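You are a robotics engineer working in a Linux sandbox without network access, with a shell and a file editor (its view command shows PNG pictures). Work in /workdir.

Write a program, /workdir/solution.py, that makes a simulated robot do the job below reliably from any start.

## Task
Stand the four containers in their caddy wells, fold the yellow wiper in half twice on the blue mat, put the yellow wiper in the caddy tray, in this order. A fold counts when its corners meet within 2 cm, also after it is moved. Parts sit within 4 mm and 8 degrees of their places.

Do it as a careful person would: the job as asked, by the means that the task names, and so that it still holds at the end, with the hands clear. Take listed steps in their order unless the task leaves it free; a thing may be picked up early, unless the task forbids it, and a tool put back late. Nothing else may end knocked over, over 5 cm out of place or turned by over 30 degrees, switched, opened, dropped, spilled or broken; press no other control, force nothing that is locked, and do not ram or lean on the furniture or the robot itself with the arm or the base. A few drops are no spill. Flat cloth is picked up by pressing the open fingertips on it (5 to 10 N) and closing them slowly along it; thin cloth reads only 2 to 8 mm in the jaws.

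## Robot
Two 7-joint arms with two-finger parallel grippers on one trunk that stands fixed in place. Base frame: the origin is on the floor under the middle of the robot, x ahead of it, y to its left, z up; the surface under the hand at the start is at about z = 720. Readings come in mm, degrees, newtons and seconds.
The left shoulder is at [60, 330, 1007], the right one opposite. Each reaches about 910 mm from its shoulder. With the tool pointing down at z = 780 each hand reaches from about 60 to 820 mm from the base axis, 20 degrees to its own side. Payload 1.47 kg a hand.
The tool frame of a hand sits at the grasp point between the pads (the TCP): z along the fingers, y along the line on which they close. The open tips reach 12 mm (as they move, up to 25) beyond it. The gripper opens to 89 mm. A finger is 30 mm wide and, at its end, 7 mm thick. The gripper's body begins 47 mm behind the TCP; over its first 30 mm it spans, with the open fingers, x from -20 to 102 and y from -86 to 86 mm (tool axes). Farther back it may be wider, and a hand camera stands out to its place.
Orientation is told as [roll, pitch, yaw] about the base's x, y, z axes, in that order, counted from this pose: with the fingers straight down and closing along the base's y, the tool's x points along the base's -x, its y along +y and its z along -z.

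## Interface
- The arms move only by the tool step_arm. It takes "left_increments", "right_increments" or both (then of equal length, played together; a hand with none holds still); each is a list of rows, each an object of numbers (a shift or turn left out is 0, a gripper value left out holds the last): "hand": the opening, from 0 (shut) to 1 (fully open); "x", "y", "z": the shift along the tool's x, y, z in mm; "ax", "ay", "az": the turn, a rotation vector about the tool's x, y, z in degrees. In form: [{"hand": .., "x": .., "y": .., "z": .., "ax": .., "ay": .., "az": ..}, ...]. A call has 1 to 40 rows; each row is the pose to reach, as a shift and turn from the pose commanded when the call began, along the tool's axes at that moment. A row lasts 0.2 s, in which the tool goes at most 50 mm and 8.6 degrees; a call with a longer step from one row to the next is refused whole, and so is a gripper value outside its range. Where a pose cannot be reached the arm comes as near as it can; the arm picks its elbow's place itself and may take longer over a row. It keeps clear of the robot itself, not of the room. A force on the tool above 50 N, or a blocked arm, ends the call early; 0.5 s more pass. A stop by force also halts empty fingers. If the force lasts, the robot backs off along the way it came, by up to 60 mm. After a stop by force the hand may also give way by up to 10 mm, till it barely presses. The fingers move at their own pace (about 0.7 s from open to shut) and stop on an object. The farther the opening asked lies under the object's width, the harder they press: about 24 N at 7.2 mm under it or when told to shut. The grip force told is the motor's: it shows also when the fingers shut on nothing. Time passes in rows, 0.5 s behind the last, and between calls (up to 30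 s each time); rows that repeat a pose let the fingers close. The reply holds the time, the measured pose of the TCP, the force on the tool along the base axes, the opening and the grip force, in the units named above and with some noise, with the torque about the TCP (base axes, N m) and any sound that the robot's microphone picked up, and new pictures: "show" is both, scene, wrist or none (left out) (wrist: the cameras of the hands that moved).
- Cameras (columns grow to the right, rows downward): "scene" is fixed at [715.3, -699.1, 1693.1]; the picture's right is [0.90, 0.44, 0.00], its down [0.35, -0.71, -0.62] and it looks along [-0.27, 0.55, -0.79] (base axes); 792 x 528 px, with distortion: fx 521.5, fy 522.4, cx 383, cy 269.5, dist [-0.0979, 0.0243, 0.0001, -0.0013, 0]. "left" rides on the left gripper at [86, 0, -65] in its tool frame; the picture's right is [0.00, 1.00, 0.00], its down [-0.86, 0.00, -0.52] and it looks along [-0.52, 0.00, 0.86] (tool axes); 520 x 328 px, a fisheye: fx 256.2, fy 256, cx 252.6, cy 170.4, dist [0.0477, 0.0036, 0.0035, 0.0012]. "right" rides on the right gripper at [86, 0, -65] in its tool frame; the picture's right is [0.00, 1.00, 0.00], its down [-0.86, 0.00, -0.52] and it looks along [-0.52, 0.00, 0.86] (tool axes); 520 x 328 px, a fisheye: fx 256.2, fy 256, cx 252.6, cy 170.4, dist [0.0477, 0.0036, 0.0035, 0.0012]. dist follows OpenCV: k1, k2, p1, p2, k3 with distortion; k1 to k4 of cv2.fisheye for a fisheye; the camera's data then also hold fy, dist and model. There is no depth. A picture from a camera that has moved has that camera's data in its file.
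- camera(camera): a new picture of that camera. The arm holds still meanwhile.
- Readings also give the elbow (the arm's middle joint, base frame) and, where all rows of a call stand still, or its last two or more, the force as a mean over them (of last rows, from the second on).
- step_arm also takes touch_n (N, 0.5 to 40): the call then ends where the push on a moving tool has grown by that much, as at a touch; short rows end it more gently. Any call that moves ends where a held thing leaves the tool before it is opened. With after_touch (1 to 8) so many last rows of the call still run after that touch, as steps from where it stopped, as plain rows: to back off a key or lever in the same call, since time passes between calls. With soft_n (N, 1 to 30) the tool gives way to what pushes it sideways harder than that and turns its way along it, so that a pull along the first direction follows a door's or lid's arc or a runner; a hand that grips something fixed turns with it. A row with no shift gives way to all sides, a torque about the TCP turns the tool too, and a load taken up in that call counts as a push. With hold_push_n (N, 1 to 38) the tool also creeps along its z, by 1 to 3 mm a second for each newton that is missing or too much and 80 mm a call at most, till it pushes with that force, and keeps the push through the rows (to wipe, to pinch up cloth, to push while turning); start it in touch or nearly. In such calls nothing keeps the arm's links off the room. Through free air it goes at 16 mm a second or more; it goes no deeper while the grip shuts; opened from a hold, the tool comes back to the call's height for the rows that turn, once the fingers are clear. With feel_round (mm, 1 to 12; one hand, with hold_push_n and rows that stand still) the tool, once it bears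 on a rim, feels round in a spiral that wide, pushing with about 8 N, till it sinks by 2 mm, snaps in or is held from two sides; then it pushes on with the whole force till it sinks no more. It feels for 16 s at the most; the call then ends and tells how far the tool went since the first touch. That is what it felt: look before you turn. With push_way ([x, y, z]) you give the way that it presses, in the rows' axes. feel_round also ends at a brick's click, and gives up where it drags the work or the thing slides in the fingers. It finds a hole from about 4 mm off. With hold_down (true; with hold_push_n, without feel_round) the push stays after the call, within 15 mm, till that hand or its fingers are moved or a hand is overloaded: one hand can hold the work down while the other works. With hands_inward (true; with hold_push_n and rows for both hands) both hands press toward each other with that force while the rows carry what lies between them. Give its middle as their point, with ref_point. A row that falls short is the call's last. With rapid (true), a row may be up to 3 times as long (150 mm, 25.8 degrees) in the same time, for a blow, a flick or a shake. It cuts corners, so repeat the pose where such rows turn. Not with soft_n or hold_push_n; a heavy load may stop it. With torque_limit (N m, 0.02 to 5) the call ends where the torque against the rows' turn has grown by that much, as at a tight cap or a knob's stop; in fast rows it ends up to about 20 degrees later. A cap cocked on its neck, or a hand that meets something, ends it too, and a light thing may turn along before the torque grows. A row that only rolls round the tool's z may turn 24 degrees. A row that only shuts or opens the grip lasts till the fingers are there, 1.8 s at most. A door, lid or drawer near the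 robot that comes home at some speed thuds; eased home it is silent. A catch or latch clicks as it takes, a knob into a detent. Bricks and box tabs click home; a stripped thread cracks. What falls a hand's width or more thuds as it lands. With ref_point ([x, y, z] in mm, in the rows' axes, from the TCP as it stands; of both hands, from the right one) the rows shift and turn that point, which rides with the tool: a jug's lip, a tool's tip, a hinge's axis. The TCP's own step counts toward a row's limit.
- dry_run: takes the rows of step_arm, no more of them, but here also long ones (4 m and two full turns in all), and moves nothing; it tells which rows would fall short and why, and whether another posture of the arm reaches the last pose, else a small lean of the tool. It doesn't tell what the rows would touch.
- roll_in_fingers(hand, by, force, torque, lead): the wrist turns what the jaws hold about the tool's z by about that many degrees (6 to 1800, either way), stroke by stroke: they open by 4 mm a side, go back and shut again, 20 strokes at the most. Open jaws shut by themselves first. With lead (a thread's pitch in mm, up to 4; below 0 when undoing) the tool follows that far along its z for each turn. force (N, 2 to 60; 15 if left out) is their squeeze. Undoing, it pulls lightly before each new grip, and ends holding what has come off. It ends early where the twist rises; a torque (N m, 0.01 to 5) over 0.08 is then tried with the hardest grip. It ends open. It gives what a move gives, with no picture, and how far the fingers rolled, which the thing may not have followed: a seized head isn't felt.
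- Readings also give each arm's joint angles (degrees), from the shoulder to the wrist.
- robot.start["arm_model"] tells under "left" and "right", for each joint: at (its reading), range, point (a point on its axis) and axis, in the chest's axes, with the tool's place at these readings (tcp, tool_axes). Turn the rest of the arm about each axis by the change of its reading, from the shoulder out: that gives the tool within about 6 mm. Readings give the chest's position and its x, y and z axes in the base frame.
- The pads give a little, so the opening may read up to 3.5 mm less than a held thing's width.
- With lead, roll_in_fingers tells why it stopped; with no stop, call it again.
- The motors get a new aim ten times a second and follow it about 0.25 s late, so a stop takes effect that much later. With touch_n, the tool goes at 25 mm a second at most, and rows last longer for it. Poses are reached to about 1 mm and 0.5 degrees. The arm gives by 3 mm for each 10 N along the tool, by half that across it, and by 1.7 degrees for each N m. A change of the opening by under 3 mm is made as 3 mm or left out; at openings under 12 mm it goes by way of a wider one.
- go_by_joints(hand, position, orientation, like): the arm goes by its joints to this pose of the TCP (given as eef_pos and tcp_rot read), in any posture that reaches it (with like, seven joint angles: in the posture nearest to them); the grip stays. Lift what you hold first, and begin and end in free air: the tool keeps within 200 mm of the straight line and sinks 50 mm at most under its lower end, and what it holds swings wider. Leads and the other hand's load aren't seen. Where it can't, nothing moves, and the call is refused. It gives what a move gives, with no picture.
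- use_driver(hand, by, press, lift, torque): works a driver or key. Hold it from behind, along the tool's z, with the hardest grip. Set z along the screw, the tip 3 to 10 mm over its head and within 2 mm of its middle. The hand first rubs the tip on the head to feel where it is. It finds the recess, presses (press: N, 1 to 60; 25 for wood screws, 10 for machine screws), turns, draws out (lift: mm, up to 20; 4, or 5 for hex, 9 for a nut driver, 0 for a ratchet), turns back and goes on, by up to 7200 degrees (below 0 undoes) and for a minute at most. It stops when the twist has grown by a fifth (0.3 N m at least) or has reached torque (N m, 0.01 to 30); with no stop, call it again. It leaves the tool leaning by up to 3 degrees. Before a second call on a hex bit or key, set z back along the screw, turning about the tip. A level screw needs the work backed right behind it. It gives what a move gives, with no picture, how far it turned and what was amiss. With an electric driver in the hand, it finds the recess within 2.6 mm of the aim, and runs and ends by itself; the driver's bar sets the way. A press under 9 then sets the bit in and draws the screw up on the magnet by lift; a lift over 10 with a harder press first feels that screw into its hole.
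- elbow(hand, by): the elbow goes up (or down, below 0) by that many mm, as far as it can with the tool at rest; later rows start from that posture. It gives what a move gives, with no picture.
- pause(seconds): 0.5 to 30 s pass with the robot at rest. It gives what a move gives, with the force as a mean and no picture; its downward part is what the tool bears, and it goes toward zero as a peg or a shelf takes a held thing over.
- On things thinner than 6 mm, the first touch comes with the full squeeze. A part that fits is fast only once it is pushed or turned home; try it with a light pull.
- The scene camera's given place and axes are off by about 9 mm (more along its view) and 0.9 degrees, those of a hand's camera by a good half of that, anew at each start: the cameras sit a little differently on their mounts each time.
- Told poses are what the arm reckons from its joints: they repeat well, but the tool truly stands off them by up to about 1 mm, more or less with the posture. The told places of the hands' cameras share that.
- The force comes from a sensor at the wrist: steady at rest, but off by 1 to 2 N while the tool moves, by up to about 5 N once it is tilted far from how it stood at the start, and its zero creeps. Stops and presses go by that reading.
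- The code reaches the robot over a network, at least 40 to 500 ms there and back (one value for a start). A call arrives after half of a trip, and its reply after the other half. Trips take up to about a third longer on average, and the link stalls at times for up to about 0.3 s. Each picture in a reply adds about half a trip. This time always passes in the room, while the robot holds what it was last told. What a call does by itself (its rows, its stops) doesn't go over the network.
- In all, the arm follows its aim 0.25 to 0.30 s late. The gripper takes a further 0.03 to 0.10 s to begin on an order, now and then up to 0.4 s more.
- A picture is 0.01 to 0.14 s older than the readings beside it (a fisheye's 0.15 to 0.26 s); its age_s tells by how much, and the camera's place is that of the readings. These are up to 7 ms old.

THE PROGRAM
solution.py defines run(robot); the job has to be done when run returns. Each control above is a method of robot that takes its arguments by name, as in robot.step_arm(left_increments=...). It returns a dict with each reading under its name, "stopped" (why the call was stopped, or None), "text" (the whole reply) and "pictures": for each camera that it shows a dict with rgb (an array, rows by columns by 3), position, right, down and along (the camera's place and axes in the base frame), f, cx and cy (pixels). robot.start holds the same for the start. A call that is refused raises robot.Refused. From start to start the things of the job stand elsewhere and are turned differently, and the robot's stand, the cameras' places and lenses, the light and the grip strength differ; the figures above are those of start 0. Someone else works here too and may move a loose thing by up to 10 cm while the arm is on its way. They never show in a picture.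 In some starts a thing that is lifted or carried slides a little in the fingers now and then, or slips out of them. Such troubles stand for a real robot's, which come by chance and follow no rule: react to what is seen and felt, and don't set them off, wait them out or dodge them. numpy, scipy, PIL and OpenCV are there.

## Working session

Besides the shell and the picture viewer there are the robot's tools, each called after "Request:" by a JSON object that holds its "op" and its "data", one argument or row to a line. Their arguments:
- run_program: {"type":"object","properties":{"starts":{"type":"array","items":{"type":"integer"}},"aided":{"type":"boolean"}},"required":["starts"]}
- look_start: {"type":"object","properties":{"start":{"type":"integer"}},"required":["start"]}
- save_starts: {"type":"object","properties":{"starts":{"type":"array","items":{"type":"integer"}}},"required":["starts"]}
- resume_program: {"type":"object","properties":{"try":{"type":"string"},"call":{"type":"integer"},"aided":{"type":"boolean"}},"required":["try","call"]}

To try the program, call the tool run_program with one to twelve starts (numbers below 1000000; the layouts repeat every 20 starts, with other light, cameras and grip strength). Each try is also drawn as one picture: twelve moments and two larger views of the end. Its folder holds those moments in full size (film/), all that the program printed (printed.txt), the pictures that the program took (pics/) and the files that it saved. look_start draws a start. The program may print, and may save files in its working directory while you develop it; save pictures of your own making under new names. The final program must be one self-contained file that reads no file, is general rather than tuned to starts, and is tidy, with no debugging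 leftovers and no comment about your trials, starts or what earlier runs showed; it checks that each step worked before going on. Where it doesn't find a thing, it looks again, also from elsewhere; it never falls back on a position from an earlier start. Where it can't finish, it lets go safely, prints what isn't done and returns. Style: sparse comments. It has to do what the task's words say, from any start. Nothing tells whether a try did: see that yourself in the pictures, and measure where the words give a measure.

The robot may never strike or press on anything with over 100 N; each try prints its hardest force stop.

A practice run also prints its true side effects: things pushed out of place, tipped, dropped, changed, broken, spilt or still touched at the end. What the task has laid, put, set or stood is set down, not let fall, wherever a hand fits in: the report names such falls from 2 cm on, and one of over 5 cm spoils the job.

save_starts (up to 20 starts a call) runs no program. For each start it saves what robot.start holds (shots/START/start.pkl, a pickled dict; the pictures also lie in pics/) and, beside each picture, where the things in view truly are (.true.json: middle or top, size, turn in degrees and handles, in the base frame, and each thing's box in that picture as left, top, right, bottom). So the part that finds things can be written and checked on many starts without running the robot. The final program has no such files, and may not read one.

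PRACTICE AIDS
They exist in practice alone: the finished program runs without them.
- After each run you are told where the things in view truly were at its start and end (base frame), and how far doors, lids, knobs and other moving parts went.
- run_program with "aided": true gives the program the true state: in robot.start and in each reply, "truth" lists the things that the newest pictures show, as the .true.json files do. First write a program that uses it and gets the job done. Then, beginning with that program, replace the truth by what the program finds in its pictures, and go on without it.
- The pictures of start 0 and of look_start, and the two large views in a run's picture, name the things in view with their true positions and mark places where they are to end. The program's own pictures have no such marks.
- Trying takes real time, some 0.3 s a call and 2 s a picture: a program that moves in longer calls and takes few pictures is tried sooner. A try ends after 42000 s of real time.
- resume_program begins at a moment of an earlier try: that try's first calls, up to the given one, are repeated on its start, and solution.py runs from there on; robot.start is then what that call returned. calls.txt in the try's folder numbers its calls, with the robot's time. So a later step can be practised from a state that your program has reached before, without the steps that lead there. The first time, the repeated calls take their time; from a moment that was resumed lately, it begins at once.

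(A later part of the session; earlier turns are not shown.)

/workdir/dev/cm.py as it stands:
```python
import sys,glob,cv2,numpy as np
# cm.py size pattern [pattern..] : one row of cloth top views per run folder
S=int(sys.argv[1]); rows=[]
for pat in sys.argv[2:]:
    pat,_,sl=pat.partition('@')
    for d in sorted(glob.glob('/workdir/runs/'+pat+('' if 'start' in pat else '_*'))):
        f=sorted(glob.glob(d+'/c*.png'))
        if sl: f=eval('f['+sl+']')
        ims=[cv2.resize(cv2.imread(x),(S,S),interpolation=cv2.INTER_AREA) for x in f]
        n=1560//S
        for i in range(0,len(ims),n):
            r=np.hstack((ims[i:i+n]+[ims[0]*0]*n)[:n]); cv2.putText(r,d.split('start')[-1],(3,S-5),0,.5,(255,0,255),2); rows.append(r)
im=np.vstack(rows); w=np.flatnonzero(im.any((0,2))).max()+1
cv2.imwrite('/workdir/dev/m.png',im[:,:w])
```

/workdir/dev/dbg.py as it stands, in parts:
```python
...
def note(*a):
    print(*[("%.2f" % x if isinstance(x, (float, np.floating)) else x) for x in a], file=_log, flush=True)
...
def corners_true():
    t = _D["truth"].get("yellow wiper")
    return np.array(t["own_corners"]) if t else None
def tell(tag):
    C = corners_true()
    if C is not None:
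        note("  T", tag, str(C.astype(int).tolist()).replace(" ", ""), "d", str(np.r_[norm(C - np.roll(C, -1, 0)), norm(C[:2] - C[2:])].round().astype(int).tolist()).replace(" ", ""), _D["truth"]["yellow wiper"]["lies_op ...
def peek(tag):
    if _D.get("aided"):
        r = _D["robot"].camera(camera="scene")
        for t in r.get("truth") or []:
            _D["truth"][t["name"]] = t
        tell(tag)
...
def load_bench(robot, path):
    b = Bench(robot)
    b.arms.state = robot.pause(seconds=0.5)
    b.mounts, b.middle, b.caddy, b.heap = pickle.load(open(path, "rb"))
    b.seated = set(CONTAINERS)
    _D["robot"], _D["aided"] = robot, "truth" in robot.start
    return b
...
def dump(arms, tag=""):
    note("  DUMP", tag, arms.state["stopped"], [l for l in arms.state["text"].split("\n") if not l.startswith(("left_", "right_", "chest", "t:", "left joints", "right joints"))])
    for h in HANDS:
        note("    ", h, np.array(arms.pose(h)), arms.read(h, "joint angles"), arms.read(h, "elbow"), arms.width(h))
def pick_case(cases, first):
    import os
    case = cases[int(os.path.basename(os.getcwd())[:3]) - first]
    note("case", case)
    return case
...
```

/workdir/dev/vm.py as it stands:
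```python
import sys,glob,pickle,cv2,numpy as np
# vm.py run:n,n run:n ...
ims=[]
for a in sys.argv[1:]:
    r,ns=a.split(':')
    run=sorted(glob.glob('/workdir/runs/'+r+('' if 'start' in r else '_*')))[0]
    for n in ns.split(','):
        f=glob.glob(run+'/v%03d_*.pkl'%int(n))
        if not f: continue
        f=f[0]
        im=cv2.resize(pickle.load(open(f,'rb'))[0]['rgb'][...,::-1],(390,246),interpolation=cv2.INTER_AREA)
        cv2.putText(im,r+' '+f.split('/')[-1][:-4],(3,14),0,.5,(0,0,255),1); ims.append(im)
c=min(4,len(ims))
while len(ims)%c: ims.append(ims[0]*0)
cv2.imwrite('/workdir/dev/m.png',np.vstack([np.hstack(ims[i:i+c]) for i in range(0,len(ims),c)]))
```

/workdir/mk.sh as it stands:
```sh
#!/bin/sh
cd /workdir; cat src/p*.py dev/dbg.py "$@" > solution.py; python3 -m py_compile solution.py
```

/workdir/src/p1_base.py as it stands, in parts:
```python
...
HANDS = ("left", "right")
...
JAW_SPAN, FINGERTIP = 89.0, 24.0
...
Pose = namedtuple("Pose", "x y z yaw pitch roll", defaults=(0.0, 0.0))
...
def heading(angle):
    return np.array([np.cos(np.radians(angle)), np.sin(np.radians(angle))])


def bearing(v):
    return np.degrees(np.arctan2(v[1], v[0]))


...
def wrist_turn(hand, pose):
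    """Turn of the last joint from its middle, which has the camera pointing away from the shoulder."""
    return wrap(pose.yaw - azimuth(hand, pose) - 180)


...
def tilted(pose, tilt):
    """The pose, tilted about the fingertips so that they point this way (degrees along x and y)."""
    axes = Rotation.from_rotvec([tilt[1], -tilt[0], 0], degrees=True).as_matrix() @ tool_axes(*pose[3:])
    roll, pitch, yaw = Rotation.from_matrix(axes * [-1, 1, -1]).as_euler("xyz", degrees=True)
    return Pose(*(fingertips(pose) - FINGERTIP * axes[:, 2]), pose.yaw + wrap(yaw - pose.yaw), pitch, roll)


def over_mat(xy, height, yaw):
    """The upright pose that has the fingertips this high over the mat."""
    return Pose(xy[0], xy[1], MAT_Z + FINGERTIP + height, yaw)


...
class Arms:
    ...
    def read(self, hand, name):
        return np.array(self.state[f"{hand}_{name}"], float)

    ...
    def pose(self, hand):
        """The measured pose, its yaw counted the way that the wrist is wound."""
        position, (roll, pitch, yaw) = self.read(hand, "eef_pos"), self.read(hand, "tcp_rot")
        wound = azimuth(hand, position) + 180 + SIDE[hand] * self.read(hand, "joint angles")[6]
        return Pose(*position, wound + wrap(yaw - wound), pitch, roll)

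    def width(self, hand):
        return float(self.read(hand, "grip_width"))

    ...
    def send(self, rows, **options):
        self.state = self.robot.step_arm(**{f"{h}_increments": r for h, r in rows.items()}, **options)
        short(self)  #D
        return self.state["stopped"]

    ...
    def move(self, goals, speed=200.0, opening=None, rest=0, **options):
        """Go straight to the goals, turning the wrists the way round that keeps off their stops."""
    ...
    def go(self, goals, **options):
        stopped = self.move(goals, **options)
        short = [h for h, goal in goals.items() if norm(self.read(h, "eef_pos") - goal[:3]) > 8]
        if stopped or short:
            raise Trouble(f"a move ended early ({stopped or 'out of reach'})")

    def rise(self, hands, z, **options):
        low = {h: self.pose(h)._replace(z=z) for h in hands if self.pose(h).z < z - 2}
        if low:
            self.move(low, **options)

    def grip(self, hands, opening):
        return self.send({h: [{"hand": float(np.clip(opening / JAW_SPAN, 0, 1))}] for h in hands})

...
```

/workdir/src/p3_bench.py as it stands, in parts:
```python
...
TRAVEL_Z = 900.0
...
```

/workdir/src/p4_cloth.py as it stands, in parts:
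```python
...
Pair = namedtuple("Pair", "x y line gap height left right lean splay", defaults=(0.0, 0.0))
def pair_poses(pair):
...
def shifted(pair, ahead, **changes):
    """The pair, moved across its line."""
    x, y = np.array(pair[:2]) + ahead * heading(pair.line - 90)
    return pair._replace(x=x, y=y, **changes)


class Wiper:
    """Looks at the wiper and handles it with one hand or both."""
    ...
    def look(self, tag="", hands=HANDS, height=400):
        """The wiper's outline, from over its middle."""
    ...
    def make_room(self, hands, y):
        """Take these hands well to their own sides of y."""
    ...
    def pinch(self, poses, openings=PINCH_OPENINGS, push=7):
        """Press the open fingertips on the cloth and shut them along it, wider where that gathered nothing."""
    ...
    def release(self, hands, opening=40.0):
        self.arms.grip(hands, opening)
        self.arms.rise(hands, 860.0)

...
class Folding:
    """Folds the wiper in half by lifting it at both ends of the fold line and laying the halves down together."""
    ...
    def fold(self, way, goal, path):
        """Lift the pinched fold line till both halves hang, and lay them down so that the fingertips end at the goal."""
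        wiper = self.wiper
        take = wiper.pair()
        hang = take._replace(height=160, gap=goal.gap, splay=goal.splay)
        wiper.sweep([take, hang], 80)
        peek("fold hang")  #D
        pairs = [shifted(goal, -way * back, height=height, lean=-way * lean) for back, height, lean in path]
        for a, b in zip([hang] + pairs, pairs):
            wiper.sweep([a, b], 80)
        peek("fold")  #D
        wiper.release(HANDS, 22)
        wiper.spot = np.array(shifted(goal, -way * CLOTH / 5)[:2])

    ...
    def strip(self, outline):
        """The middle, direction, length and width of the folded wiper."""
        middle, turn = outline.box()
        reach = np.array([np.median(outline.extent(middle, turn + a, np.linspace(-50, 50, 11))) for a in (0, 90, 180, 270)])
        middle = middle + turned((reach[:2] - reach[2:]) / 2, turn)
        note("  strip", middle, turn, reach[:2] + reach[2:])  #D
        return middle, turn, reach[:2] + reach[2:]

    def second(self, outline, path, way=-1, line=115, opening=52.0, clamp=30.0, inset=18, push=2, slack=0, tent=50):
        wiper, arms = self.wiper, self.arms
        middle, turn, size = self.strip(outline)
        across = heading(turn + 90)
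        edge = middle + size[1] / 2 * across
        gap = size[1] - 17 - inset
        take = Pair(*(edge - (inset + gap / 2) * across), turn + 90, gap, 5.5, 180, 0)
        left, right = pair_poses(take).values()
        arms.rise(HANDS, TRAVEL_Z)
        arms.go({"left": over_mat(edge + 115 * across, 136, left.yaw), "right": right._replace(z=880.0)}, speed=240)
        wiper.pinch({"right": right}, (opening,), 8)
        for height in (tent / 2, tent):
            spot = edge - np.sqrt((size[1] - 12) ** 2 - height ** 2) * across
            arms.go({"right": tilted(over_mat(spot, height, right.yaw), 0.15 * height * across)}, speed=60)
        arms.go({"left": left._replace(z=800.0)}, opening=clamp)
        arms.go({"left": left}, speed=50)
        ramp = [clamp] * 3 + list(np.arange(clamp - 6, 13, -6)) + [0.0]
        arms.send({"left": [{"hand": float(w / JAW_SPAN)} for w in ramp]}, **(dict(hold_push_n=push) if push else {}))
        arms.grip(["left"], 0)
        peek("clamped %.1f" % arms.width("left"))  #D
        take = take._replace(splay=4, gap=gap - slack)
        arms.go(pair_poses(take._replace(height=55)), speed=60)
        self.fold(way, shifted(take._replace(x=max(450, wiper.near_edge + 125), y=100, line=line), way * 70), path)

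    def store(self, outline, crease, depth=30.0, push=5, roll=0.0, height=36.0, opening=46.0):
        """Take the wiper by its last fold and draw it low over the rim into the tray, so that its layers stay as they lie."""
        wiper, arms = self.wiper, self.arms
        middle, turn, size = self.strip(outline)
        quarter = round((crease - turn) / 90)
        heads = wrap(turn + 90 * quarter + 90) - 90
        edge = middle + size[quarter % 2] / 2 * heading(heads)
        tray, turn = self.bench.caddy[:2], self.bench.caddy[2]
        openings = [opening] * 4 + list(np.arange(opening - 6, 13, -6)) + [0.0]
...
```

Request:
{"op": "resume_program", "data": {
  "try": "050_start4",
  "call": 216,
  "aided": true
}}

```text
start 4: the program ran to its end; ended at 483 s after 51 calls; force stops 0; side effects: none; picture: runs/084_start4/film.png
truly, at the start (base frame, mm): rinse bottle middle [343.0, 574.0, 790.0], turned -36.0 degrees; swab canister middle [376.0, 434.0, 773.0], turned 156.0 degrees; duster can middle [426.0, 246.0, 782.0], turned -12.0 degrees; lens fluid vial middle [636.0, 189.0, 764.0], turned 6.0 degrees; yellow wiper middle [407.0, 59.0, 734.0], its own corners [[439.0, 111.0, 721.0], [511.0, 81.0, 739.0], [327.0, -43.0, 721.0], [357.0, 141.0, 721.0]], 33% lying open; blue mat top [480.0, 70.0, 720.0], turned -90.0 degrees; caddy tray top [420.0, -240.0, 724.0], turned -90.0 degrees; wipe-down caddy middle [456.0, -240.0, 737.0], turned -90.0 degrees; laser line leaflet middle [791.0, 50.0, 853.0], turned 90.0 degrees
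truly, at the end (base frame, mm): rinse bottle middle [561.0, -158.0, 794.0], turned -37.0 degrees; swab canister middle [560.0, -335.0, 777.0], turned 156.0 degrees; duster can middle [561.0, -276.0, 786.0], turned -11.0 degrees; lens fluid vial middle [560.0, -220.0, 768.0], turned 7.0 degrees; yellow wiper middle [411.0, -256.0, 729.0], its own corners [[472.0, -175.0, 728.0], [469.0, -186.0, 730.0], [491.0, -187.0, 726.0], [469.0, -178.0, 726.0]], 28% lying open; blue mat top [480.0, 70.0, 720.0], turned -90.0 degrees; caddy tray top [420.0, -240.0, 724.0], turned -90.0 degrees; wipe-down caddy middle [456.0, -240.0, 737.0], turned -90.0 degrees
```

Request:
{"op": "resume_program", "data": {
  "try": "050_start4",
  "call": 216,
  "aided": true
}}

```text
start 4: the program ran to its end; ended at 479 s after 51 calls; force stops 0; side effects: none; picture: runs/085_start4/film.png
truly, at the start (base frame, mm): rinse bottle middle [343.0, 574.0, 790.0], turned -36.0 degrees; swab canister middle [376.0, 434.0, 773.0], turned 156.0 degrees; duster can middle [426.0, 246.0, 782.0], turned -12.0 degrees; lens fluid vial middle [636.0, 189.0, 764.0], turned 6.0 degrees; yellow wiper middle [407.0, 59.0, 734.0], its own corners [[439.0, 111.0, 721.0], [511.0, 81.0, 739.0], [327.0, -43.0, 721.0], [357.0, 141.0, 721.0]], 33% lying open; blue mat top [480.0, 70.0, 720.0], turned -90.0 degrees; caddy tray top [420.0, -240.0, 724.0], turned -90.0 degrees; wipe-down caddy middle [456.0, -240.0, 737.0], turned -90.0 degrees; laser line leaflet middle [791.0, 50.0, 853.0], turned 90.0 degrees
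truly, at the end (base frame, mm): rinse bottle middle [561.0, -158.0, 794.0], turned -37.0 degrees; swab canister middle [560.0, -335.0, 777.0], turned 156.0 degrees; duster can middle [561.0, -276.0, 786.0], turned -11.0 degrees; lens fluid vial middle [560.0, -220.0, 768.0], turned 7.0 degrees; yellow wiper middle [418.0, -238.0, 728.0], its own corners [[389.0, -134.0, 725.0], [338.0, -181.0, 725.0], [338.0, -179.0, 727.0], [391.0, -136.0, 727.0]], 30% lying open; blue mat top [480.0, 70.0, 720.0], turned -90.0 degrees; caddy tray top [420.0, -240.0, 724.0], turned -90.0 degrees; wipe-down caddy middle [456.0, -240.0, 737.0], turned -90.0 degrees
```

```bash
cd /workdir; cat runs/08[345]*/log.txt; python3 dev/cm.py 300 083 084 085
```

```text
case ({'path': ((190, 135, 10), (165, 105, 20), (125, 95, 25), (0, 14, 25))}, {})
  T v1 once [[312,127,721],[315,130,724],[601,208,722],[598,202,721]] d [5,296,7,296,300,292] 0.52
  strip [475.3  97.9] 15.36 [298.5 147. ]
  pinch 52.00 {'right': (3.5, 24.4, 746.7)}
  T clamped 4.1 [[335,118,721],[343,125,723],[589,183,722],[587,179,721]] d [11,253,5,259,262,250] 0.41
  T fold hang [[443,170,746],[429,162,767],[469,173,748],[466,168,746]] d [26,46,6,23,26,43] 0.09
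  T fold [[469,198,721],[431,196,721],[474,199,722],[476,193,721]] d [38,43,6,9,5,45] 0.25
  T v2 twice [[471,198,721],[435,198,721],[476,199,722],[478,193,721]] d [36,41,6,9,5,43] 0.28
  strip [437.2 102.9] 27.99 [156.  156.5]
  T scoop 6.1 [[456,209,721],[420,203,721],[461,210,722],[464,206,721]] d [36,42,5,9,5,44] 0.26
  T store [[371,110,721],[349,83,721],[374,111,722],[379,112,721]] d [35,38,5,8,3,42] 0.26
  T store [[342,-163,725],[334,-179,725],[346,-165,727],[351,-161,725]] d [18,19,7,9,5,25] 0.25
  T v7 tray [[342,-176,725],[334,-192,725],[345,-178,728],[350,-174,725]] d [18,18,7,8,5,24] 0.27
  strip [ 413.4 -253.9] -2.80 [157.  154.5]
case ({'path': ((250, 135, 0), (220, 90, 10), (140, 80, 20), (0, 14, 25)), 'way': 1, 'line': 70, 'push': 0, 'clamp': 34.0}, {'depth': 38.0})
  T v1 once [[312,127,721],[315,130,724],[601,208,722],[598,202,721]] d [5,296,7,296,300,292] 0.52
  strip [475.3  97.9] 15.36 [298.5 147. ]
  pinch 52.00 {'right': (4.3, 15.3, 746.7)}
  T clamped 5.5 [[343,125,721],[347,126,723],[576,188,722],[573,184,721]] d [5,237,5,237,241,233] 0.39
  T fold hang [[450,168,761],[451,158,763],[470,177,767],[455,167,763]] d [10,27,18,5,23,10] 0.10
  T fold [[442,198,724],[437,191,725],[462,205,722],[449,192,723]] d [9,29,18,9,21,12] 0.25
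  T v2 twice [[440,198,724],[435,192,725],[459,206,722],[447,192,722]] d [8,28,18,9,21,12] 0.27
  strip [473.6 103.3] -28.32 [150.  157.5]
  T scoop 4.9 [[427,199,724],[426,193,725],[447,208,722],[434,193,722]] d [6,26,20,9,22,9] 0.24
  T store [[506,74,724],[499,67,726],[519,56,722],[503,67,723]] d [10,23,19,8,22,5] 0.24
  T store [[476,-167,728],[472,-178,730],[494,-180,726],[473,-170,726]] d [12,22,23,5,22,9] 0.24
  T v7 tray [[472,-175,728],[469,-186,730],[491,-187,726],[469,-178,726]] d [12,22,24,5,23,9] 0.28
  strip [ 412.5 -257.5] 0.80 [154.5 153. ]
case ({'path': ((250, 135, 0), (220, 90, 10), (140, 80, 20), (0, 14, 25)), 'slack': -5}, {'depth': 24.0})
  T v1 once [[312,127,721],[315,130,724],[601,208,722],[598,202,721]] d [5,296,7,296,300,292] 0.52
  strip [475.4  98.1] 15.30 [298.5 147.5]
  pinch 52.00 {'right': (4.1, 24.7, 746.8)}
  T clamped 9.3 [[337,116,721],[343,122,724],[591,182,722],[589,178,721]] d [9,255,5,260,262,252] 0.41
  T fold hang [[452,116,721],[436,167,760],[463,162,742],[483,130,721]] d [66,33,43,34,52,71] 0.09
  T fold [[525,163,721],[459,191,721],[482,193,721],[526,163,723]] d [72,23,53,2,52,73] 0.28
  T v2 twice [[526,164,721],[459,191,721],[483,193,721],[526,163,723]] d [72,24,52,2,52,73] 0.30
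  strip [447.3 100.4] 23.62 [166.  152.5]
  T scoop 2.3 [[531,167,721],[465,193,721],[484,193,721],[532,167,723]] d [71,19,55,2,54,72] 0.28
  T store [[442,137,721],[377,107,721],[385,115,721],[442,136,723]] d [72,11,61,2,61,71] 0.28
  T store [[391,-127,739],[338,-168,725],[338,-166,726],[393,-127,740]] d [68,2,69,2,67,70] 0.29
  T v7 tray [[389,-134,725],[338,-181,725],[338,-179,727],[391,-136,727]] d [69,3,68,3,68,70] 0.30
  strip [ 413.3 -240.1] -2.68 [154.5 178.5]
```

View /workdir/dev/m.png

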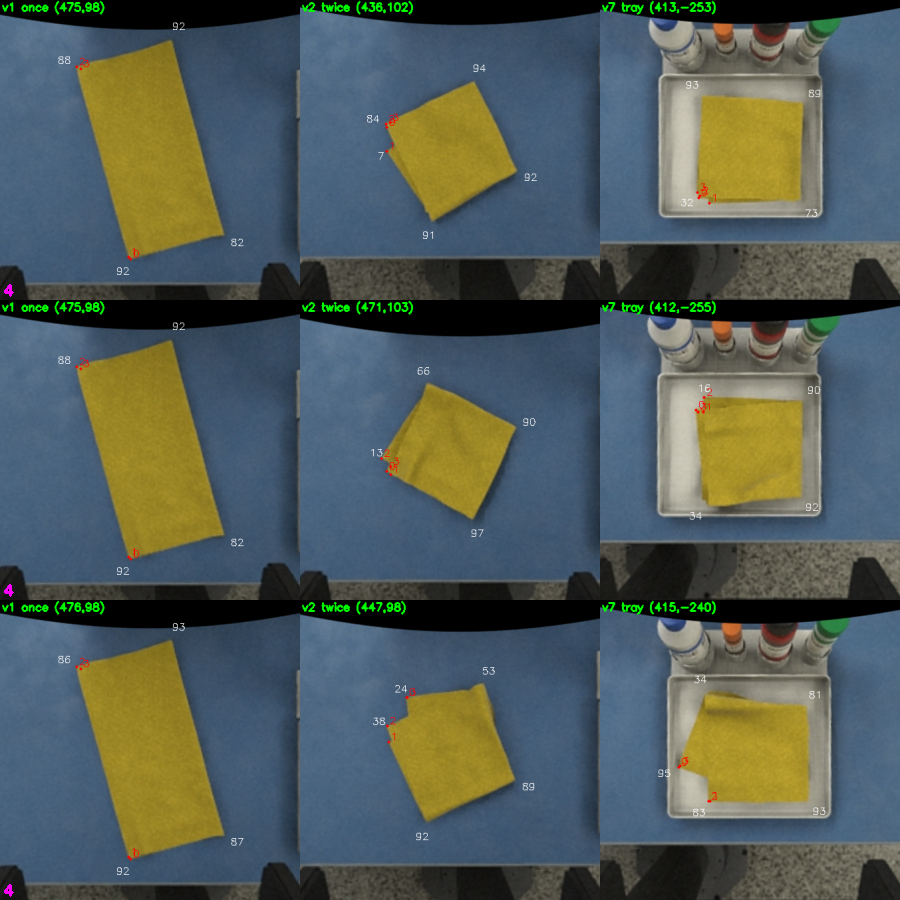

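```bash
cd /workdir && grep -n pause runs/083*/calls.txt runs/084*/calls.txt | tail -8; cat > dev/m4.py <<'E'
CASES = [dict(s=5), dict(s=5), dict(s=14), dict(s=14)]
def polar(tag, C0, d):
    C = corners_true()[:, :2] - C0
    note("   ", tag, "rad", (C @ heading(d)).round().tolist(), "tan", (C @ heading(d + 90)).round().tolist())
def run(robot):
    case = pick_case(CASES, 86)
    b = load_bench(robot, "/workdir/runs/022_start4/bench.pkl"); arms = b.arms
    w = Wiper(b); f = Folding(w); w.spot = np.array([455., 100.])
    try:
        o = w.look("twice"); mid, turn, size = f.strip(o)
        C = corners_true()[:, :2]
        d = turn + 45 + 90 * round((bearing(C.mean(0) - mid) - turn - 45) / 90)
        t = (C - mid) @ heading(d + 90); r = (C - mid) @ heading(d)
        spot = mid + (t.max() + t.min()) / 2 * heading(d + 90) + (r.mean() - case["s"]) * heading(d)
        polar("before", spot, d)
        hand = "left"; yaw = min((d, d + 180), key=lambda y: abs(wrist_turn(hand, Pose(*spot, 0, y))))
        for z, sp in ((100, 200), (25, 200), (5, 60)):
            arms.go({hand: over_mat(spot, z, yaw)}, opening=89, speed=sp)
        arms.send({hand: [{"hand": 1.0}] * 4}, hold_push_n=1.5)
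        last = 89
        for goal in (40, 22, 0):
            arms.send({hand: [{"hand": float(x / 89)} for x in list(np.arange(last, max(goal, 13), -7)) + [goal]]}, hold_push_n=1.5)
            b.look(hand); polar("shut %.1f z %.1f" % (arms.width(hand), arms.pose(hand).z), spot, d)
            last = goal
        arms.move({hand: over_mat(spot + 30 * heading(d), 12, yaw)}, speed=50)
        w.release([hand], 30)
        w.look("after"); polar("after", spot, d)
    except Exception as t:
        import traceback; note("TROUBLE", traceback.format_exc()[-400:]); dump(b.arms)
E
./mk.sh dev/m4.py
```

```text
runs/083_start4/calls.txt:135:135 237.1 s pause
runs/083_start4/calls.txt:199:199 366.2 s pause
runs/083_start4/calls.txt:217:217 396.8 s pause
runs/083_start4/calls.txt:245:245 443.1 s pause
runs/084_start4/calls.txt:135:135 237.1 s pause
runs/084_start4/calls.txt:199:199 366.2 s pause
runs/084_start4/calls.txt:217:217 396.8 s pause
runs/084_start4/calls.txt:245:245 447.9 s pause
```

Request:
{"op": "resume_program", "data": {
  "try": "083_start4",
  "call": 245,
  "aided": true
}}

```text
start 4: the program ran to its end; ended at 460 s after 7 calls; force stops 0; side effects: none; picture: runs/086_start4/film.png
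truly, at the start (base frame, mm): rinse bottle middle [343.0, 574.0, 790.0], turned -36.0 degrees; swab canister middle [376.0, 434.0, 773.0], turned 156.0 degrees; duster can middle [426.0, 246.0, 782.0], turned -12.0 degrees; lens fluid vial middle [636.0, 189.0, 764.0], turned 6.0 degrees; yellow wiper middle [407.0, 59.0, 734.0], its own corners [[439.0, 111.0, 721.0], [511.0, 81.0, 739.0], [327.0, -43.0, 721.0], [357.0, 141.0, 721.0]], 33% lying open; blue mat top [480.0, 70.0, 720.0], turned -90.0 degrees; caddy tray top [420.0, -240.0, 724.0], turned -90.0 degrees; wipe-down caddy middle [456.0, -240.0, 737.0], turned -90.0 degrees; laser line leaflet middle [791.0, 50.0, 853.0], turned 90.0 degrees
truly, at the end (base frame, mm): rinse bottle middle [561.0, -158.0, 794.0], turned -37.0 degrees; swab canister middle [560.0, -335.0, 777.0], turned 156.0 degrees; duster can middle [561.0, -276.0, 786.0], turned -11.0 degrees; lens fluid vial middle [560.0, -220.0, 768.0], turned 7.0 degrees; yellow wiper middle [434.0, 104.0, 726.0], its own corners [[471.0, 198.0, 721.0], [435.0, 198.0, 721.0], [476.0, 199.0, 722.0], [478.0, 193.0, 721.0]], 28% lying open; blue mat top [480.0, 70.0, 720.0], turned -90.0 degrees; caddy tray top [420.0, -240.0, 724.0], turned -90.0 degrees; laser line leaflet middle [791.0, 50.0, 853.0], turned 90.0 degrees
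```

Request:
{"op": "resume_program", "data": {
  "try": "084_start4",
  "call": 245,
  "aided": true
}}

```text
start 4: the program ran to its end; ended at 493 s after 23 calls; force stops 0; side effects: none; picture: runs/087_start4/film.png
truly, at the start (base frame, mm): rinse bottle middle [343.0, 574.0, 790.0], turned -36.0 degrees; swab canister middle [376.0, 434.0, 773.0], turned 156.0 degrees; duster can middle [426.0, 246.0, 782.0], turned -12.0 degrees; lens fluid vial middle [636.0, 189.0, 764.0], turned 6.0 degrees; yellow wiper middle [407.0, 59.0, 734.0], its own corners [[439.0, 111.0, 721.0], [511.0, 81.0, 739.0], [327.0, -43.0, 721.0], [357.0, 141.0, 721.0]], 33% lying open; blue mat top [480.0, 70.0, 720.0], turned -90.0 degrees; caddy tray top [420.0, -240.0, 724.0], turned -90.0 degrees; wipe-down caddy middle [456.0, -240.0, 737.0], turned -90.0 degrees; laser line leaflet middle [791.0, 50.0, 853.0], turned 90.0 degrees
truly, at the end (base frame, mm): rinse bottle middle [561.0, -158.0, 794.0], turned -37.0 degrees; swab canister middle [560.0, -335.0, 777.0], turned 156.0 degrees; duster can middle [561.0, -276.0, 786.0], turned -11.0 degrees; lens fluid vial middle [560.0, -220.0, 768.0], turned 7.0 degrees; yellow wiper middle [468.0, 136.0, 726.0], its own corners [[440.0, 224.0, 731.0], [433.0, 223.0, 728.0], [437.0, 231.0, 729.0], [433.0, 220.0, 725.0]], 26% lying open; blue mat top [480.0, 70.0, 720.0], turned -90.0 degrees; caddy tray top [420.0, -240.0, 724.0], turned -90.0 degrees
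```

```bash
cd /workdir; cat runs/08[67]*/log.txt; python3 dev/vm.py 086:2,3,4,5 087:2,3,4,5
```

```text
case {'s': 5}
  T v1 twice [[471,198,721],[435,198,721],[476,199,722],[478,193,721]] d [36,41,6,9,5,43] 0.28
  strip [436.5 102.8] 27.55 [156. 157.]
    before rad [8.0, -3.0, 10.0, 5.0] tan [-13.0, 21.0, -18.0, -21.0]
  SHORT left hand : row 25 (row 25: the arm would meet the other arm; short by 10.0 mm and 8.0 degrees) [[449, 232, 864, 104, 0, 0], [396, 100, 1031, 180, 19, 0]] t 459.80
TROUBLE Traceback (most recent call last):
  File "solution.py", line 1652, in run
    arms.go({hand: over_mat(spot, z, yaw)}, opening=89, speed=sp)
    ~~~~~~~^^^^^^^^^^^^^^^^^^^^^^^^^^^^^^^^^^^^^^^^^^^^^^^^^^^^^^
  File "solution.py", line 228, in go
    raise Trouble(f"a move ended early ({stopped or 'out of reach'})")
<run_path>.Trouble: a move ended early (out of reach)

  DUMP  None ['left hand out of reach, approached as far as the arm can: row 25 (row 25: the arm would meet the other arm; short by 10.0 mm and 8.0 degrees)']
     left [449.  231.7 864.3 104.4   0.4   0.3] [ 148.5    5.8 -134.6  139.9    6.5   44.5  -66.5] [  86.1  302.1 1301.8] 88.70
     right [ 396.   100.1 1031.1  179.7   19.    -0.3] [-49.5 -44.5  84.  103.4  35.5  67.7  29.3] [ -31.1 -143.  1219.9] 88.70
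case {'s': 5}
  T v1 twice [[440,198,724],[435,192,725],[459,206,722],[447,192,722]] d [8,28,18,9,21,12] 0.27
  strip [473.7 103.3] -28.26 [150. 158.]
    before rad [7.0, 3.0, 10.0, -0.0] tan [7.0, 14.0, -14.0, 2.0]
    shut 39.1 z 745.6 rad [5.0, 0.0, 5.0, -2.0] tan [-3.0, -0.0, -12.0, 0.0]
    shut 21.5 z 746.9 rad [-0.0, -2.0, 5.0, -6.0] tan [-1.0, 2.0, -5.0, -3.0]
    shut 3.2 z 746.5 rad [-3.0, -5.0, 4.0, -7.0] tan [-0.0, 0.0, -1.0, -0.0]
  T v5 after [[440,224,731],[433,223,728],[437,231,729],[433,220,725]] d [8,9,12,10,8,4] 0.26
    after rad [32.0, 33.0, 40.0, 31.0] tan [-0.0, 6.0, 0.0, 7.0]
```

```bash
cd /workdir && sed -i 's/^        for z, sp in ((100, 200)/        w.make_room(["right"], spot[1])\n&/; s/pick_case(CASES, 86)/pick_case(CASES, 88)/; s/^CASES = .*/CASES = [dict(s=5), dict(s=12), dict(s=12)]/' dev/m4.py && ./mk.sh dev/m4.py; grep -n pause runs/085*/calls.txt | tail -1
```

```text
245:245 445.8 s pause
```

Request:
{"op": "resume_program", "data": {
  "try": "083_start4",
  "call": 245,
  "aided": true
}}

```text
start 4: the program ran to its end; ended at 488 s after 24 calls; force stops 0; side effects: none; picture: runs/088_start4/film.png
truly, at the start (base frame, mm): rinse bottle middle [343.0, 574.0, 790.0], turned -36.0 degrees; swab canister middle [376.0, 434.0, 773.0], turned 156.0 degrees; duster can middle [426.0, 246.0, 782.0], turned -12.0 degrees; lens fluid vial middle [636.0, 189.0, 764.0], turned 6.0 degrees; yellow wiper middle [407.0, 59.0, 734.0], its own corners [[439.0, 111.0, 721.0], [511.0, 81.0, 739.0], [327.0, -43.0, 721.0], [357.0, 141.0, 721.0]], 33% lying open; blue mat top [480.0, 70.0, 720.0], turned -90.0 degrees; caddy tray top [420.0, -240.0, 724.0], turned -90.0 degrees; wipe-down caddy middle [456.0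, -240.0, 737.0], turned -90.0 degrees; laser line leaflet middle [791.0, 50.0, 853.0], turned 90.0 degrees
truly, at the end (base frame, mm): rinse bottle middle [561.0, -158.0, 794.0], turned -37.0 degrees; swab canister middle [560.0, -335.0, 777.0], turned 156.0 degrees; duster can middle [561.0, -276.0, 786.0], turned -11.0 degrees; lens fluid vial middle [560.0, -220.0, 768.0], turned 7.0 degrees; yellow wiper middle [438.0, 139.0, 726.0], its own corners [[460.0, 233.0, 728.0], [437.0, 229.0, 721.0], [461.0, 234.0, 739.0], [463.0, 236.0, 730.0]], 27% lying open; blue mat top [480.0, 70.0, 720.0], turned -90.0 degrees; caddy tray top [420.0, -240.0, 724.0], turned -90.0 degrees
```

```bash
cd /workdir; cat runs/088*/log.txt; python3 dev/vm.py 087:2,3,4,5 088:2,3,4,5
```

```text
case {'s': 5}
  T v1 twice [[471,198,721],[435,198,721],[476,199,722],[478,193,721]] d [36,41,6,9,5,43] 0.28
  strip [436.9 102.8] 27.89 [156.  157.5]
    before rad [8.0, -3.0, 10.0, 5.0] tan [-13.0, 21.0, -18.0, -21.0]
    shut 40.0 z 747.1 rad [7.0, -4.0, 10.0, 5.0] tan [0.0, 20.0, -4.0, -8.0]
    shut 21.5 z 748.0 rad [6.0, -4.0, 3.0, 5.0] tan [4.0, 21.0, 5.0, -1.0]
    shut 3.5 z 747.7 rad [5.0, -6.0, 1.0, 6.0] tan [1.0, 24.0, -2.0, -1.0]
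  T v5 after [[460,233,728],[437,229,721],[461,234,739],[463,236,730]] d [24,30,9,5,11,28] 0.27
    after rad [38.0, 27.0, 39.0, 42.0] tan [8.0, 28.0, 7.0, 6.0]
```

View /workdir/dev/m.png

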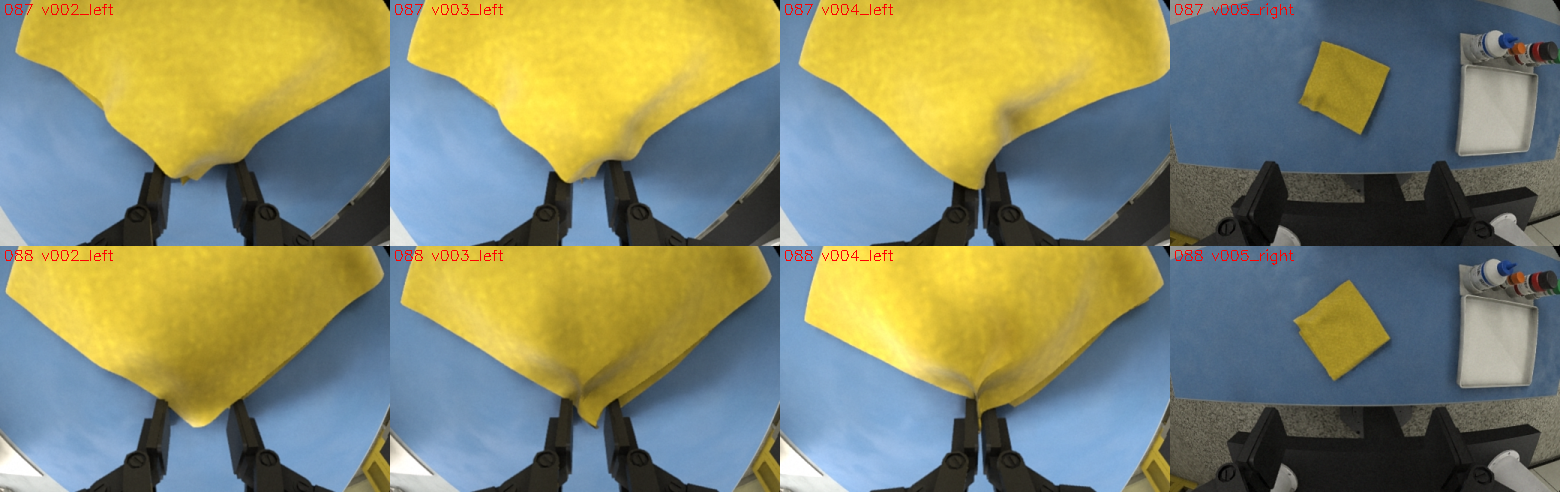

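```bash
cd /workdir && cat > dev/m4.py <<'E'
CASES = [dict(s=5, goals=(40, 20), crease=205), dict(s=5, goals=(40, 20), crease=-20), dict(s=5, goals=(40, 20), crease=205)]
def polar(tag, C0, d):
    C = corners_true()[:, :2] - C0
    note("   ", tag, "rad", (C @ heading(d)).round().tolist(), "tan", (C @ heading(d + 90)).round().tolist())
def run(robot):
    case = pick_case(CASES, 89)
    b = load_bench(robot, "/workdir/runs/022_start4/bench.pkl"); arms = b.arms
    w = Wiper(b); f = Folding(w); w.spot = np.array([455., 100.])
    try:
        o = w.look("twice"); mid, turn, size = f.strip(o)
        C = corners_true()[:, :2]
        d = turn + 45 + 90 * round((bearing(C.mean(0) - mid) - turn - 45) / 90)
        t = (C - mid) @ heading(d + 90); r = (C - mid) @ heading(d)
        spot = mid + (t.max() + t.min()) / 2 * heading(d + 90) + (r.mean() - case["s"]) * heading(d)
        polar("before", spot, d)
        hand = "left"; yaw = min((d, d + 180), key=lambda y: abs(wrist_turn(hand, Pose(*spot, 0, y))))
        w.make_room(["right"], spot[1])
        for z, sp in ((100, 200), (25, 200), (-6, 60)):
            arms.go({hand: over_mat(spot, z, yaw)}, opening=89, speed=sp)
        arms.send({hand: [{"hand": 1.0}] * 4}, hold_push_n=4)
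        last = 89
        for goal in case["goals"]:
            arms.send({hand: [{"hand": float(x / 89)} for x in list(np.arange(last, max(goal, 13), -5)) + [goal]]}, hold_push_n=4)
            b.look(hand); polar("shut %.1f z %.1f" % (arms.width(hand), arms.pose(hand).z), spot, d)
            last = goal
        w.release([hand], 34)
        o = w.look("after"); polar("after", spot, d)
        f.store(o, case["crease"])
        o = w.look("tray", ["right"]); f.strip(o)
    except Exception as t:
        import traceback; note("TROUBLE", traceback.format_exc()[-400:]); dump(b.arms)
E
./mk.sh dev/m4.py
```

```text
(no output)
```

Request:
{"op": "resume_program", "data": {
  "try": "083_start4",
  "call": 245,
  "aided": true
}}

```text
start 4: the program ran to its end; ended at 505 s after 38 calls; force stops 0; side effects: none; picture: runs/089_start4/film.png
truly, at the start (base frame, mm): rinse bottle middle [343.0, 574.0, 790.0], turned -36.0 degrees; swab canister middle [376.0, 434.0, 773.0], turned 156.0 degrees; duster can middle [426.0, 246.0, 782.0], turned -12.0 degrees; lens fluid vial middle [636.0, 189.0, 764.0], turned 6.0 degrees; yellow wiper middle [407.0, 59.0, 734.0], its own corners [[439.0, 111.0, 721.0], [511.0, 81.0, 739.0], [327.0, -43.0, 721.0], [357.0, 141.0, 721.0]], 33% lying open; blue mat top [480.0, 70.0, 720.0], turned -90.0 degrees; caddy tray top [420.0, -240.0, 724.0], turned -90.0 degrees; wipe-down caddy middle [456.0, -240.0, 737.0], turned -90.0 degrees; laser line leaflet middle [791.0, 50.0, 853.0], turned 90.0 degrees
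truly, at the end (base frame, mm): rinse bottle middle [561.0, -158.0, 794.0], turned -37.0 degrees; swab canister middle [560.0, -335.0, 777.0], turned 156.0 degrees; duster can middle [561.0, -276.0, 786.0], turned -11.0 degrees; lens fluid vial middle [560.0, -220.0, 768.0], turned 7.0 degrees; yellow wiper middle [406.0, -253.0, 728.0], its own corners [[338.0, -179.0, 725.0], [335.0, -187.0, 725.0], [339.0, -179.0, 727.0], [341.0, -177.0, 726.0]], 26% lying open; blue mat top [480.0, 70.0, 720.0], turned -90.0 degrees; caddy tray top [420.0, -240.0, 724.0], turned -90.0 degrees; wipe-down caddy middle [456.0, -240.0, 737.0], turned -90.0 degrees
```

Request:
{"op": "resume_program", "data": {
  "try": "084_start4",
  "call": 245,
  "aided": true
}}

```text
start 4: the program ran to its end; ended at 510 s after 38 calls; force stops 0; side effects: none; picture: runs/090_start4/film.png
truly, at the start (base frame, mm): rinse bottle middle [343.0, 574.0, 790.0], turned -36.0 degrees; swab canister middle [376.0, 434.0, 773.0], turned 156.0 degrees; duster can middle [426.0, 246.0, 782.0], turned -12.0 degrees; lens fluid vial middle [636.0, 189.0, 764.0], turned 6.0 degrees; yellow wiper middle [407.0, 59.0, 734.0], its own corners [[439.0, 111.0, 721.0], [511.0, 81.0, 739.0], [327.0, -43.0, 721.0], [357.0, 141.0, 721.0]], 33% lying open; blue mat top [480.0, 70.0, 720.0], turned -90.0 degrees; caddy tray top [420.0, -240.0, 724.0], turned -90.0 degrees; wipe-down caddy middle [456.0, -240.0, 737.0], turned -90.0 degrees; laser line leaflet middle [791.0, 50.0, 853.0], turned 90.0 degrees
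truly, at the end (base frame, mm): rinse bottle middle [561.0, -158.0, 794.0], turned -37.0 degrees; swab canister middle [560.0, -335.0, 777.0], turned 156.0 degrees; duster can middle [561.0, -276.0, 786.0], turned -11.0 degrees; lens fluid vial middle [560.0, -220.0, 768.0], turned 7.0 degrees; yellow wiper middle [414.0, -252.0, 729.0], its own corners [[483.0, -180.0, 729.0], [482.0, -182.0, 731.0], [493.0, -186.0, 725.0], [477.0, -181.0, 726.0]], 27% lying open; blue mat top [480.0, 70.0, 720.0], turned -90.0 degrees; caddy tray top [420.0, -240.0, 724.0], turned -90.0 degrees; wipe-down caddy middle [456.0, -240.0, 737.0], turned -90.0 degrees
```

Request:
{"op": "resume_program", "data": {
  "try": "085_start4",
  "call": 245,
  "aided": true
}}

```text
start 4: the program ran to its end; ended at 506 s after 38 calls; force stops 0; side effects: none; picture: runs/091_start4/film.png
truly, at the start (base frame, mm): rinse bottle middle [343.0, 574.0, 790.0], turned -36.0 degrees; swab canister middle [376.0, 434.0, 773.0], turned 156.0 degrees; duster can middle [426.0, 246.0, 782.0], turned -12.0 degrees; lens fluid vial middle [636.0, 189.0, 764.0], turned 6.0 degrees; yellow wiper middle [407.0, 59.0, 734.0], its own corners [[439.0, 111.0, 721.0], [511.0, 81.0, 739.0], [327.0, -43.0, 721.0], [357.0, 141.0, 721.0]], 33% lying open; blue mat top [480.0, 70.0, 720.0], turned -90.0 degrees; caddy tray top [420.0, -240.0, 724.0], turned -90.0 degrees; wipe-down caddy middle [456.0, -240.0, 737.0], turned -90.0 degrees; laser line leaflet middle [791.0, 50.0, 853.0], turned 90.0 degrees
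truly, at the end (base frame, mm): rinse bottle middle [561.0, -158.0, 794.0], turned -37.0 degrees; swab canister middle [560.0, -335.0, 777.0], turned 156.0 degrees; duster can middle [561.0, -276.0, 786.0], turned -11.0 degrees; lens fluid vial middle [560.0, -220.0, 768.0], turned 7.0 degrees; yellow wiper middle [417.0, -241.0, 728.0], its own corners [[386.0, -139.0, 725.0], [342.0, -179.0, 725.0], [339.0, -178.0, 726.0], [386.0, -139.0, 727.0]], 30% lying open; blue mat top [480.0, 70.0, 720.0], turned -90.0 degrees; caddy tray top [420.0, -240.0, 724.0], turned -90.0 degrees; wipe-down caddy middle [456.0, -240.0, 737.0], turned -90.0 degrees
```

```bash
cd /workdir; cat runs/089*/log.txt runs/09[01]*/log.txt | grep -v "T store\|strip\|twice"; python3 dev/cm.py 300 089 090 091
```

```text
case {'s': 5, 'goals': (40, 20), 'crease': 205}
    before rad [8.0, -3.0, 10.0, 5.0] tan [-13.0, 21.0, -18.0, -21.0]
  SHORT stopped in row 4 (left hand): the held thing left the tool; the commanded pose is now the measured one [[456, 195, 738, 73, 0, 0], [399, -156, 980, 180, 0, 0]] t 469.10
    shut 73.7 z 738.5 rad [7.0, -3.0, 9.0, 5.0] tan [-12.0, 21.0, -14.0, -17.0]
    shut 19.1 z 745.5 rad [-8.0, -16.0, -3.0, -9.0] tan [7.0, 11.0, 2.0, 4.0]
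  T v4 after [[467,199,721],[436,197,721],[469,200,722],[471,197,721]] d [31,33,4,4,2,35] 0.28
    after rad [7.0, -4.0, 9.0, 7.0] tan [-9.0, 20.0, -11.0, -13.0]
  T scoop 4.9 [[471,200,721],[439,198,721],[472,201,722],[475,198,721]] d [32,33,4,4,2,36] 0.26
  T v9 tray [[338,-179,725],[335,-187,725],[339,-179,727],[341,-177,726]] d [9,9,3,4,2,12] 0.26
case {'s': 5, 'goals': (40, 20), 'crease': -20}
    before rad [7.0, 3.0, 10.0, -0.0] tan [7.0, 13.0, -13.0, 2.0]
  SHORT stopped in row 4 (left hand): the held thing left the tool; the commanded pose is now the measured one [[450, 193, 737, 107, 0, 0], [400, -157, 981, 180, 0, 0]] t 471.30
    shut 73.7 z 737.4 rad [7.0, 3.0, 10.0, -0.0] tan [7.0, 13.0, -13.0, 2.0]
    shut 20.3 z 745.3 rad [-1.0, -5.0, 5.0, -6.0] tan [-4.0, -4.0, 1.0, -4.0]
  T v4 after [[446,195,725],[443,194,726],[449,202,721],[447,190,723]] d [3,11,12,5,9,6] 0.26
    after rad [3.0, 3.0, 9.0, -2.0] tan [2.0, 5.0, -3.0, 3.0]
  T scoop 4.9 [[437,198,725],[433,197,725],[443,205,721],[438,193,723]] d [4,13,13,5,10,7] 0.25
  T v9 tray [[483,-180,729],[482,-182,731],[493,-186,725],[477,-181,726]] d [3,13,17,7,12,7] 0.27
case {'s': 5, 'goals': (40, 20), 'crease': 205}
    before rad [2.0, 3.0, 14.0, 1.0] tan [-36.0, 36.0, 15.0, -36.0]
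    shut 39.7 z 745.8 rad [-6.0, 0.0, 11.0, -2.0] tan [-7.0, 7.0, -4.0, -8.0]
    shut 20.3 z 747.0 rad [-6.0, 0.0, 10.0, -1.0] tan [-2.0, 2.0, -5.0, -2.0]
  T v4 after [[509,168,721],[481,186,721],[501,184,724],[516,171,721]] d [33,20,20,8,18,38] 0.28
    after rad [-0.0, 6.0, 12.0, 5.0] tan [-19.0, 14.0, -5.0, -24.0]
  T scoop 2.3 [[523,170,721],[483,192,721],[503,190,721],[529,173,721]] d [46,20,31,7,28,50] 0.26
  T v9 tray [[386,-139,725],[342,-179,725],[339,-178,726],[386,-139,727]] d [59,3,61,2,61,59] 0.30
```

View /workdir/dev/m.png

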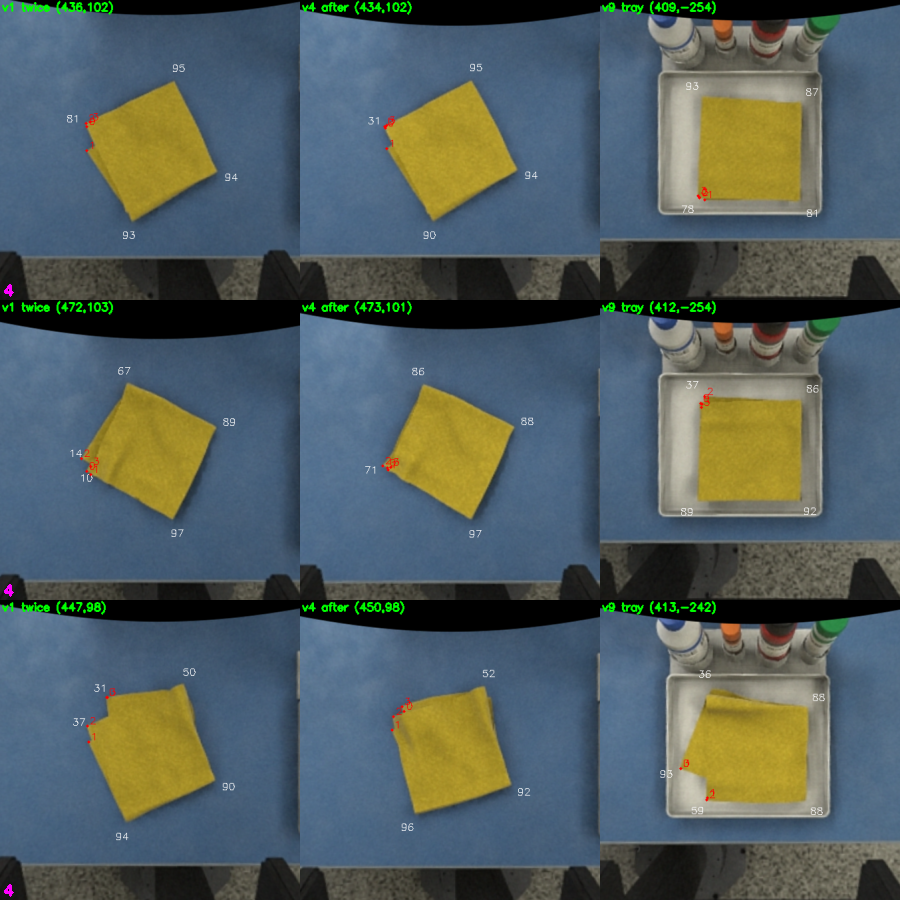

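```bash
cd /workdir && python3 - <<'E'
s=open('src/p4_cloth.py').read()
old=s[s.index("    def second(self"):s.index("    def store(self")]
new='''    def second(self, outline, path, way=-1, line=115, opening=52.0, clamp=34.0, inset=18, push=0, slack=0, tent=50,
               pitch=7.5, tilt=0, splay=4, low=5.0, spine=17):
        wiper, arms = self.wiper, self.arms
        middle, turn, size = self.strip(outline)
        across = heading(turn + 90)
        edge = middle + size[1] / 2 * across
        gap = size[1] - spine - inset
        take = Pair(*(edge - (inset + gap / 2) * across), turn + 90, gap, low + 15 * np.sin(np.radians(tilt)), 180, 0)
        left, right = pair_poses(take).values()
        left = tilted(left, -tilt * across)
        arms.rise(HANDS, TRAVEL_Z)
        arms.go({"left": over_mat(edge + 115 * across, 136, left.yaw), "right": right._replace(z=880.0)}, speed=240)
        wiper.pinch({"right": right}, (opening,), 8)
        arms.grip(["right"], 0)
        for share in (0.5, 1):
            spot = edge - np.sqrt((size[1] - spine + 5) ** 2 - (share * tent) ** 2) * across
            arms.go({"right": tilted(over_mat(spot, share * tent, right.yaw), share * pitch * across)}, speed=60)
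        arms.go({"left": left._replace(z=800.0)}, opening=clamp)
        arms.go({"left": left}, speed=50)
        self.bench.look("left"); tell("tent")  #D
        ramp = [clamp] * 3 + list(np.arange(clamp - 6, 13, -6)) + [0.0]
        arms.send({"left": [{"hand": float(w / JAW_SPAN)} for w in ramp]}, **(dict(hold_push_n=push) if push else {}))
        arms.grip(["left"], 0)
        self.bench.look("left"); tell("clamped %.1f" % arms.width("left"))  #D
        take = take._replace(splay=splay, gap=gap - slack)
        arms.go(pair_poses(take._replace(height=55)), speed=60)
        self.fold(way, shifted(take._replace(x=max(450, wiper.near_edge + 125), y=100, line=line), way * 70), path)

'''
s=s.replace(old,new).replace('''        peek("fold")  #D\n''','')
open('src/p4_cloth.py','w').write(s)
E
cat > dev/m3.py <<'E'
P = ((230, 130, 0), (200, 88, 10), (130, 78, 20), (0, 14, 25))
CASES = [dict(inset=36, pitch=18, splay=8, clamp=38.), dict(inset=30, pitch=22, tent=42, splay=6, clamp=44., opening=60.), dict(inset=30, pitch=15, tent=62, tilt=10, splay=6, clamp=40.),
         dict(inset=18, pitch=25, tent=45, clamp=44., opening=80., splay=4)]
def run(robot):
    case = pick_case(CASES, 92)
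    b = load_bench(robot, "/workdir/runs/022_start4/bench.pkl")
    w = Wiper(b); f = Folding(w); w.spot = np.array([475., 98.])
    try:
        f.second(w.look("once"), P, **case)
        robot.pause(seconds=0.5)
        o = w.look("twice"); f.strip(o)
    except Exception as t:
        import traceback; note("TROUBLE", traceback.format_exc()[-400:]); dump(b.arms)
E
./mk.sh dev/m3.py
```

```text
(no output)
```

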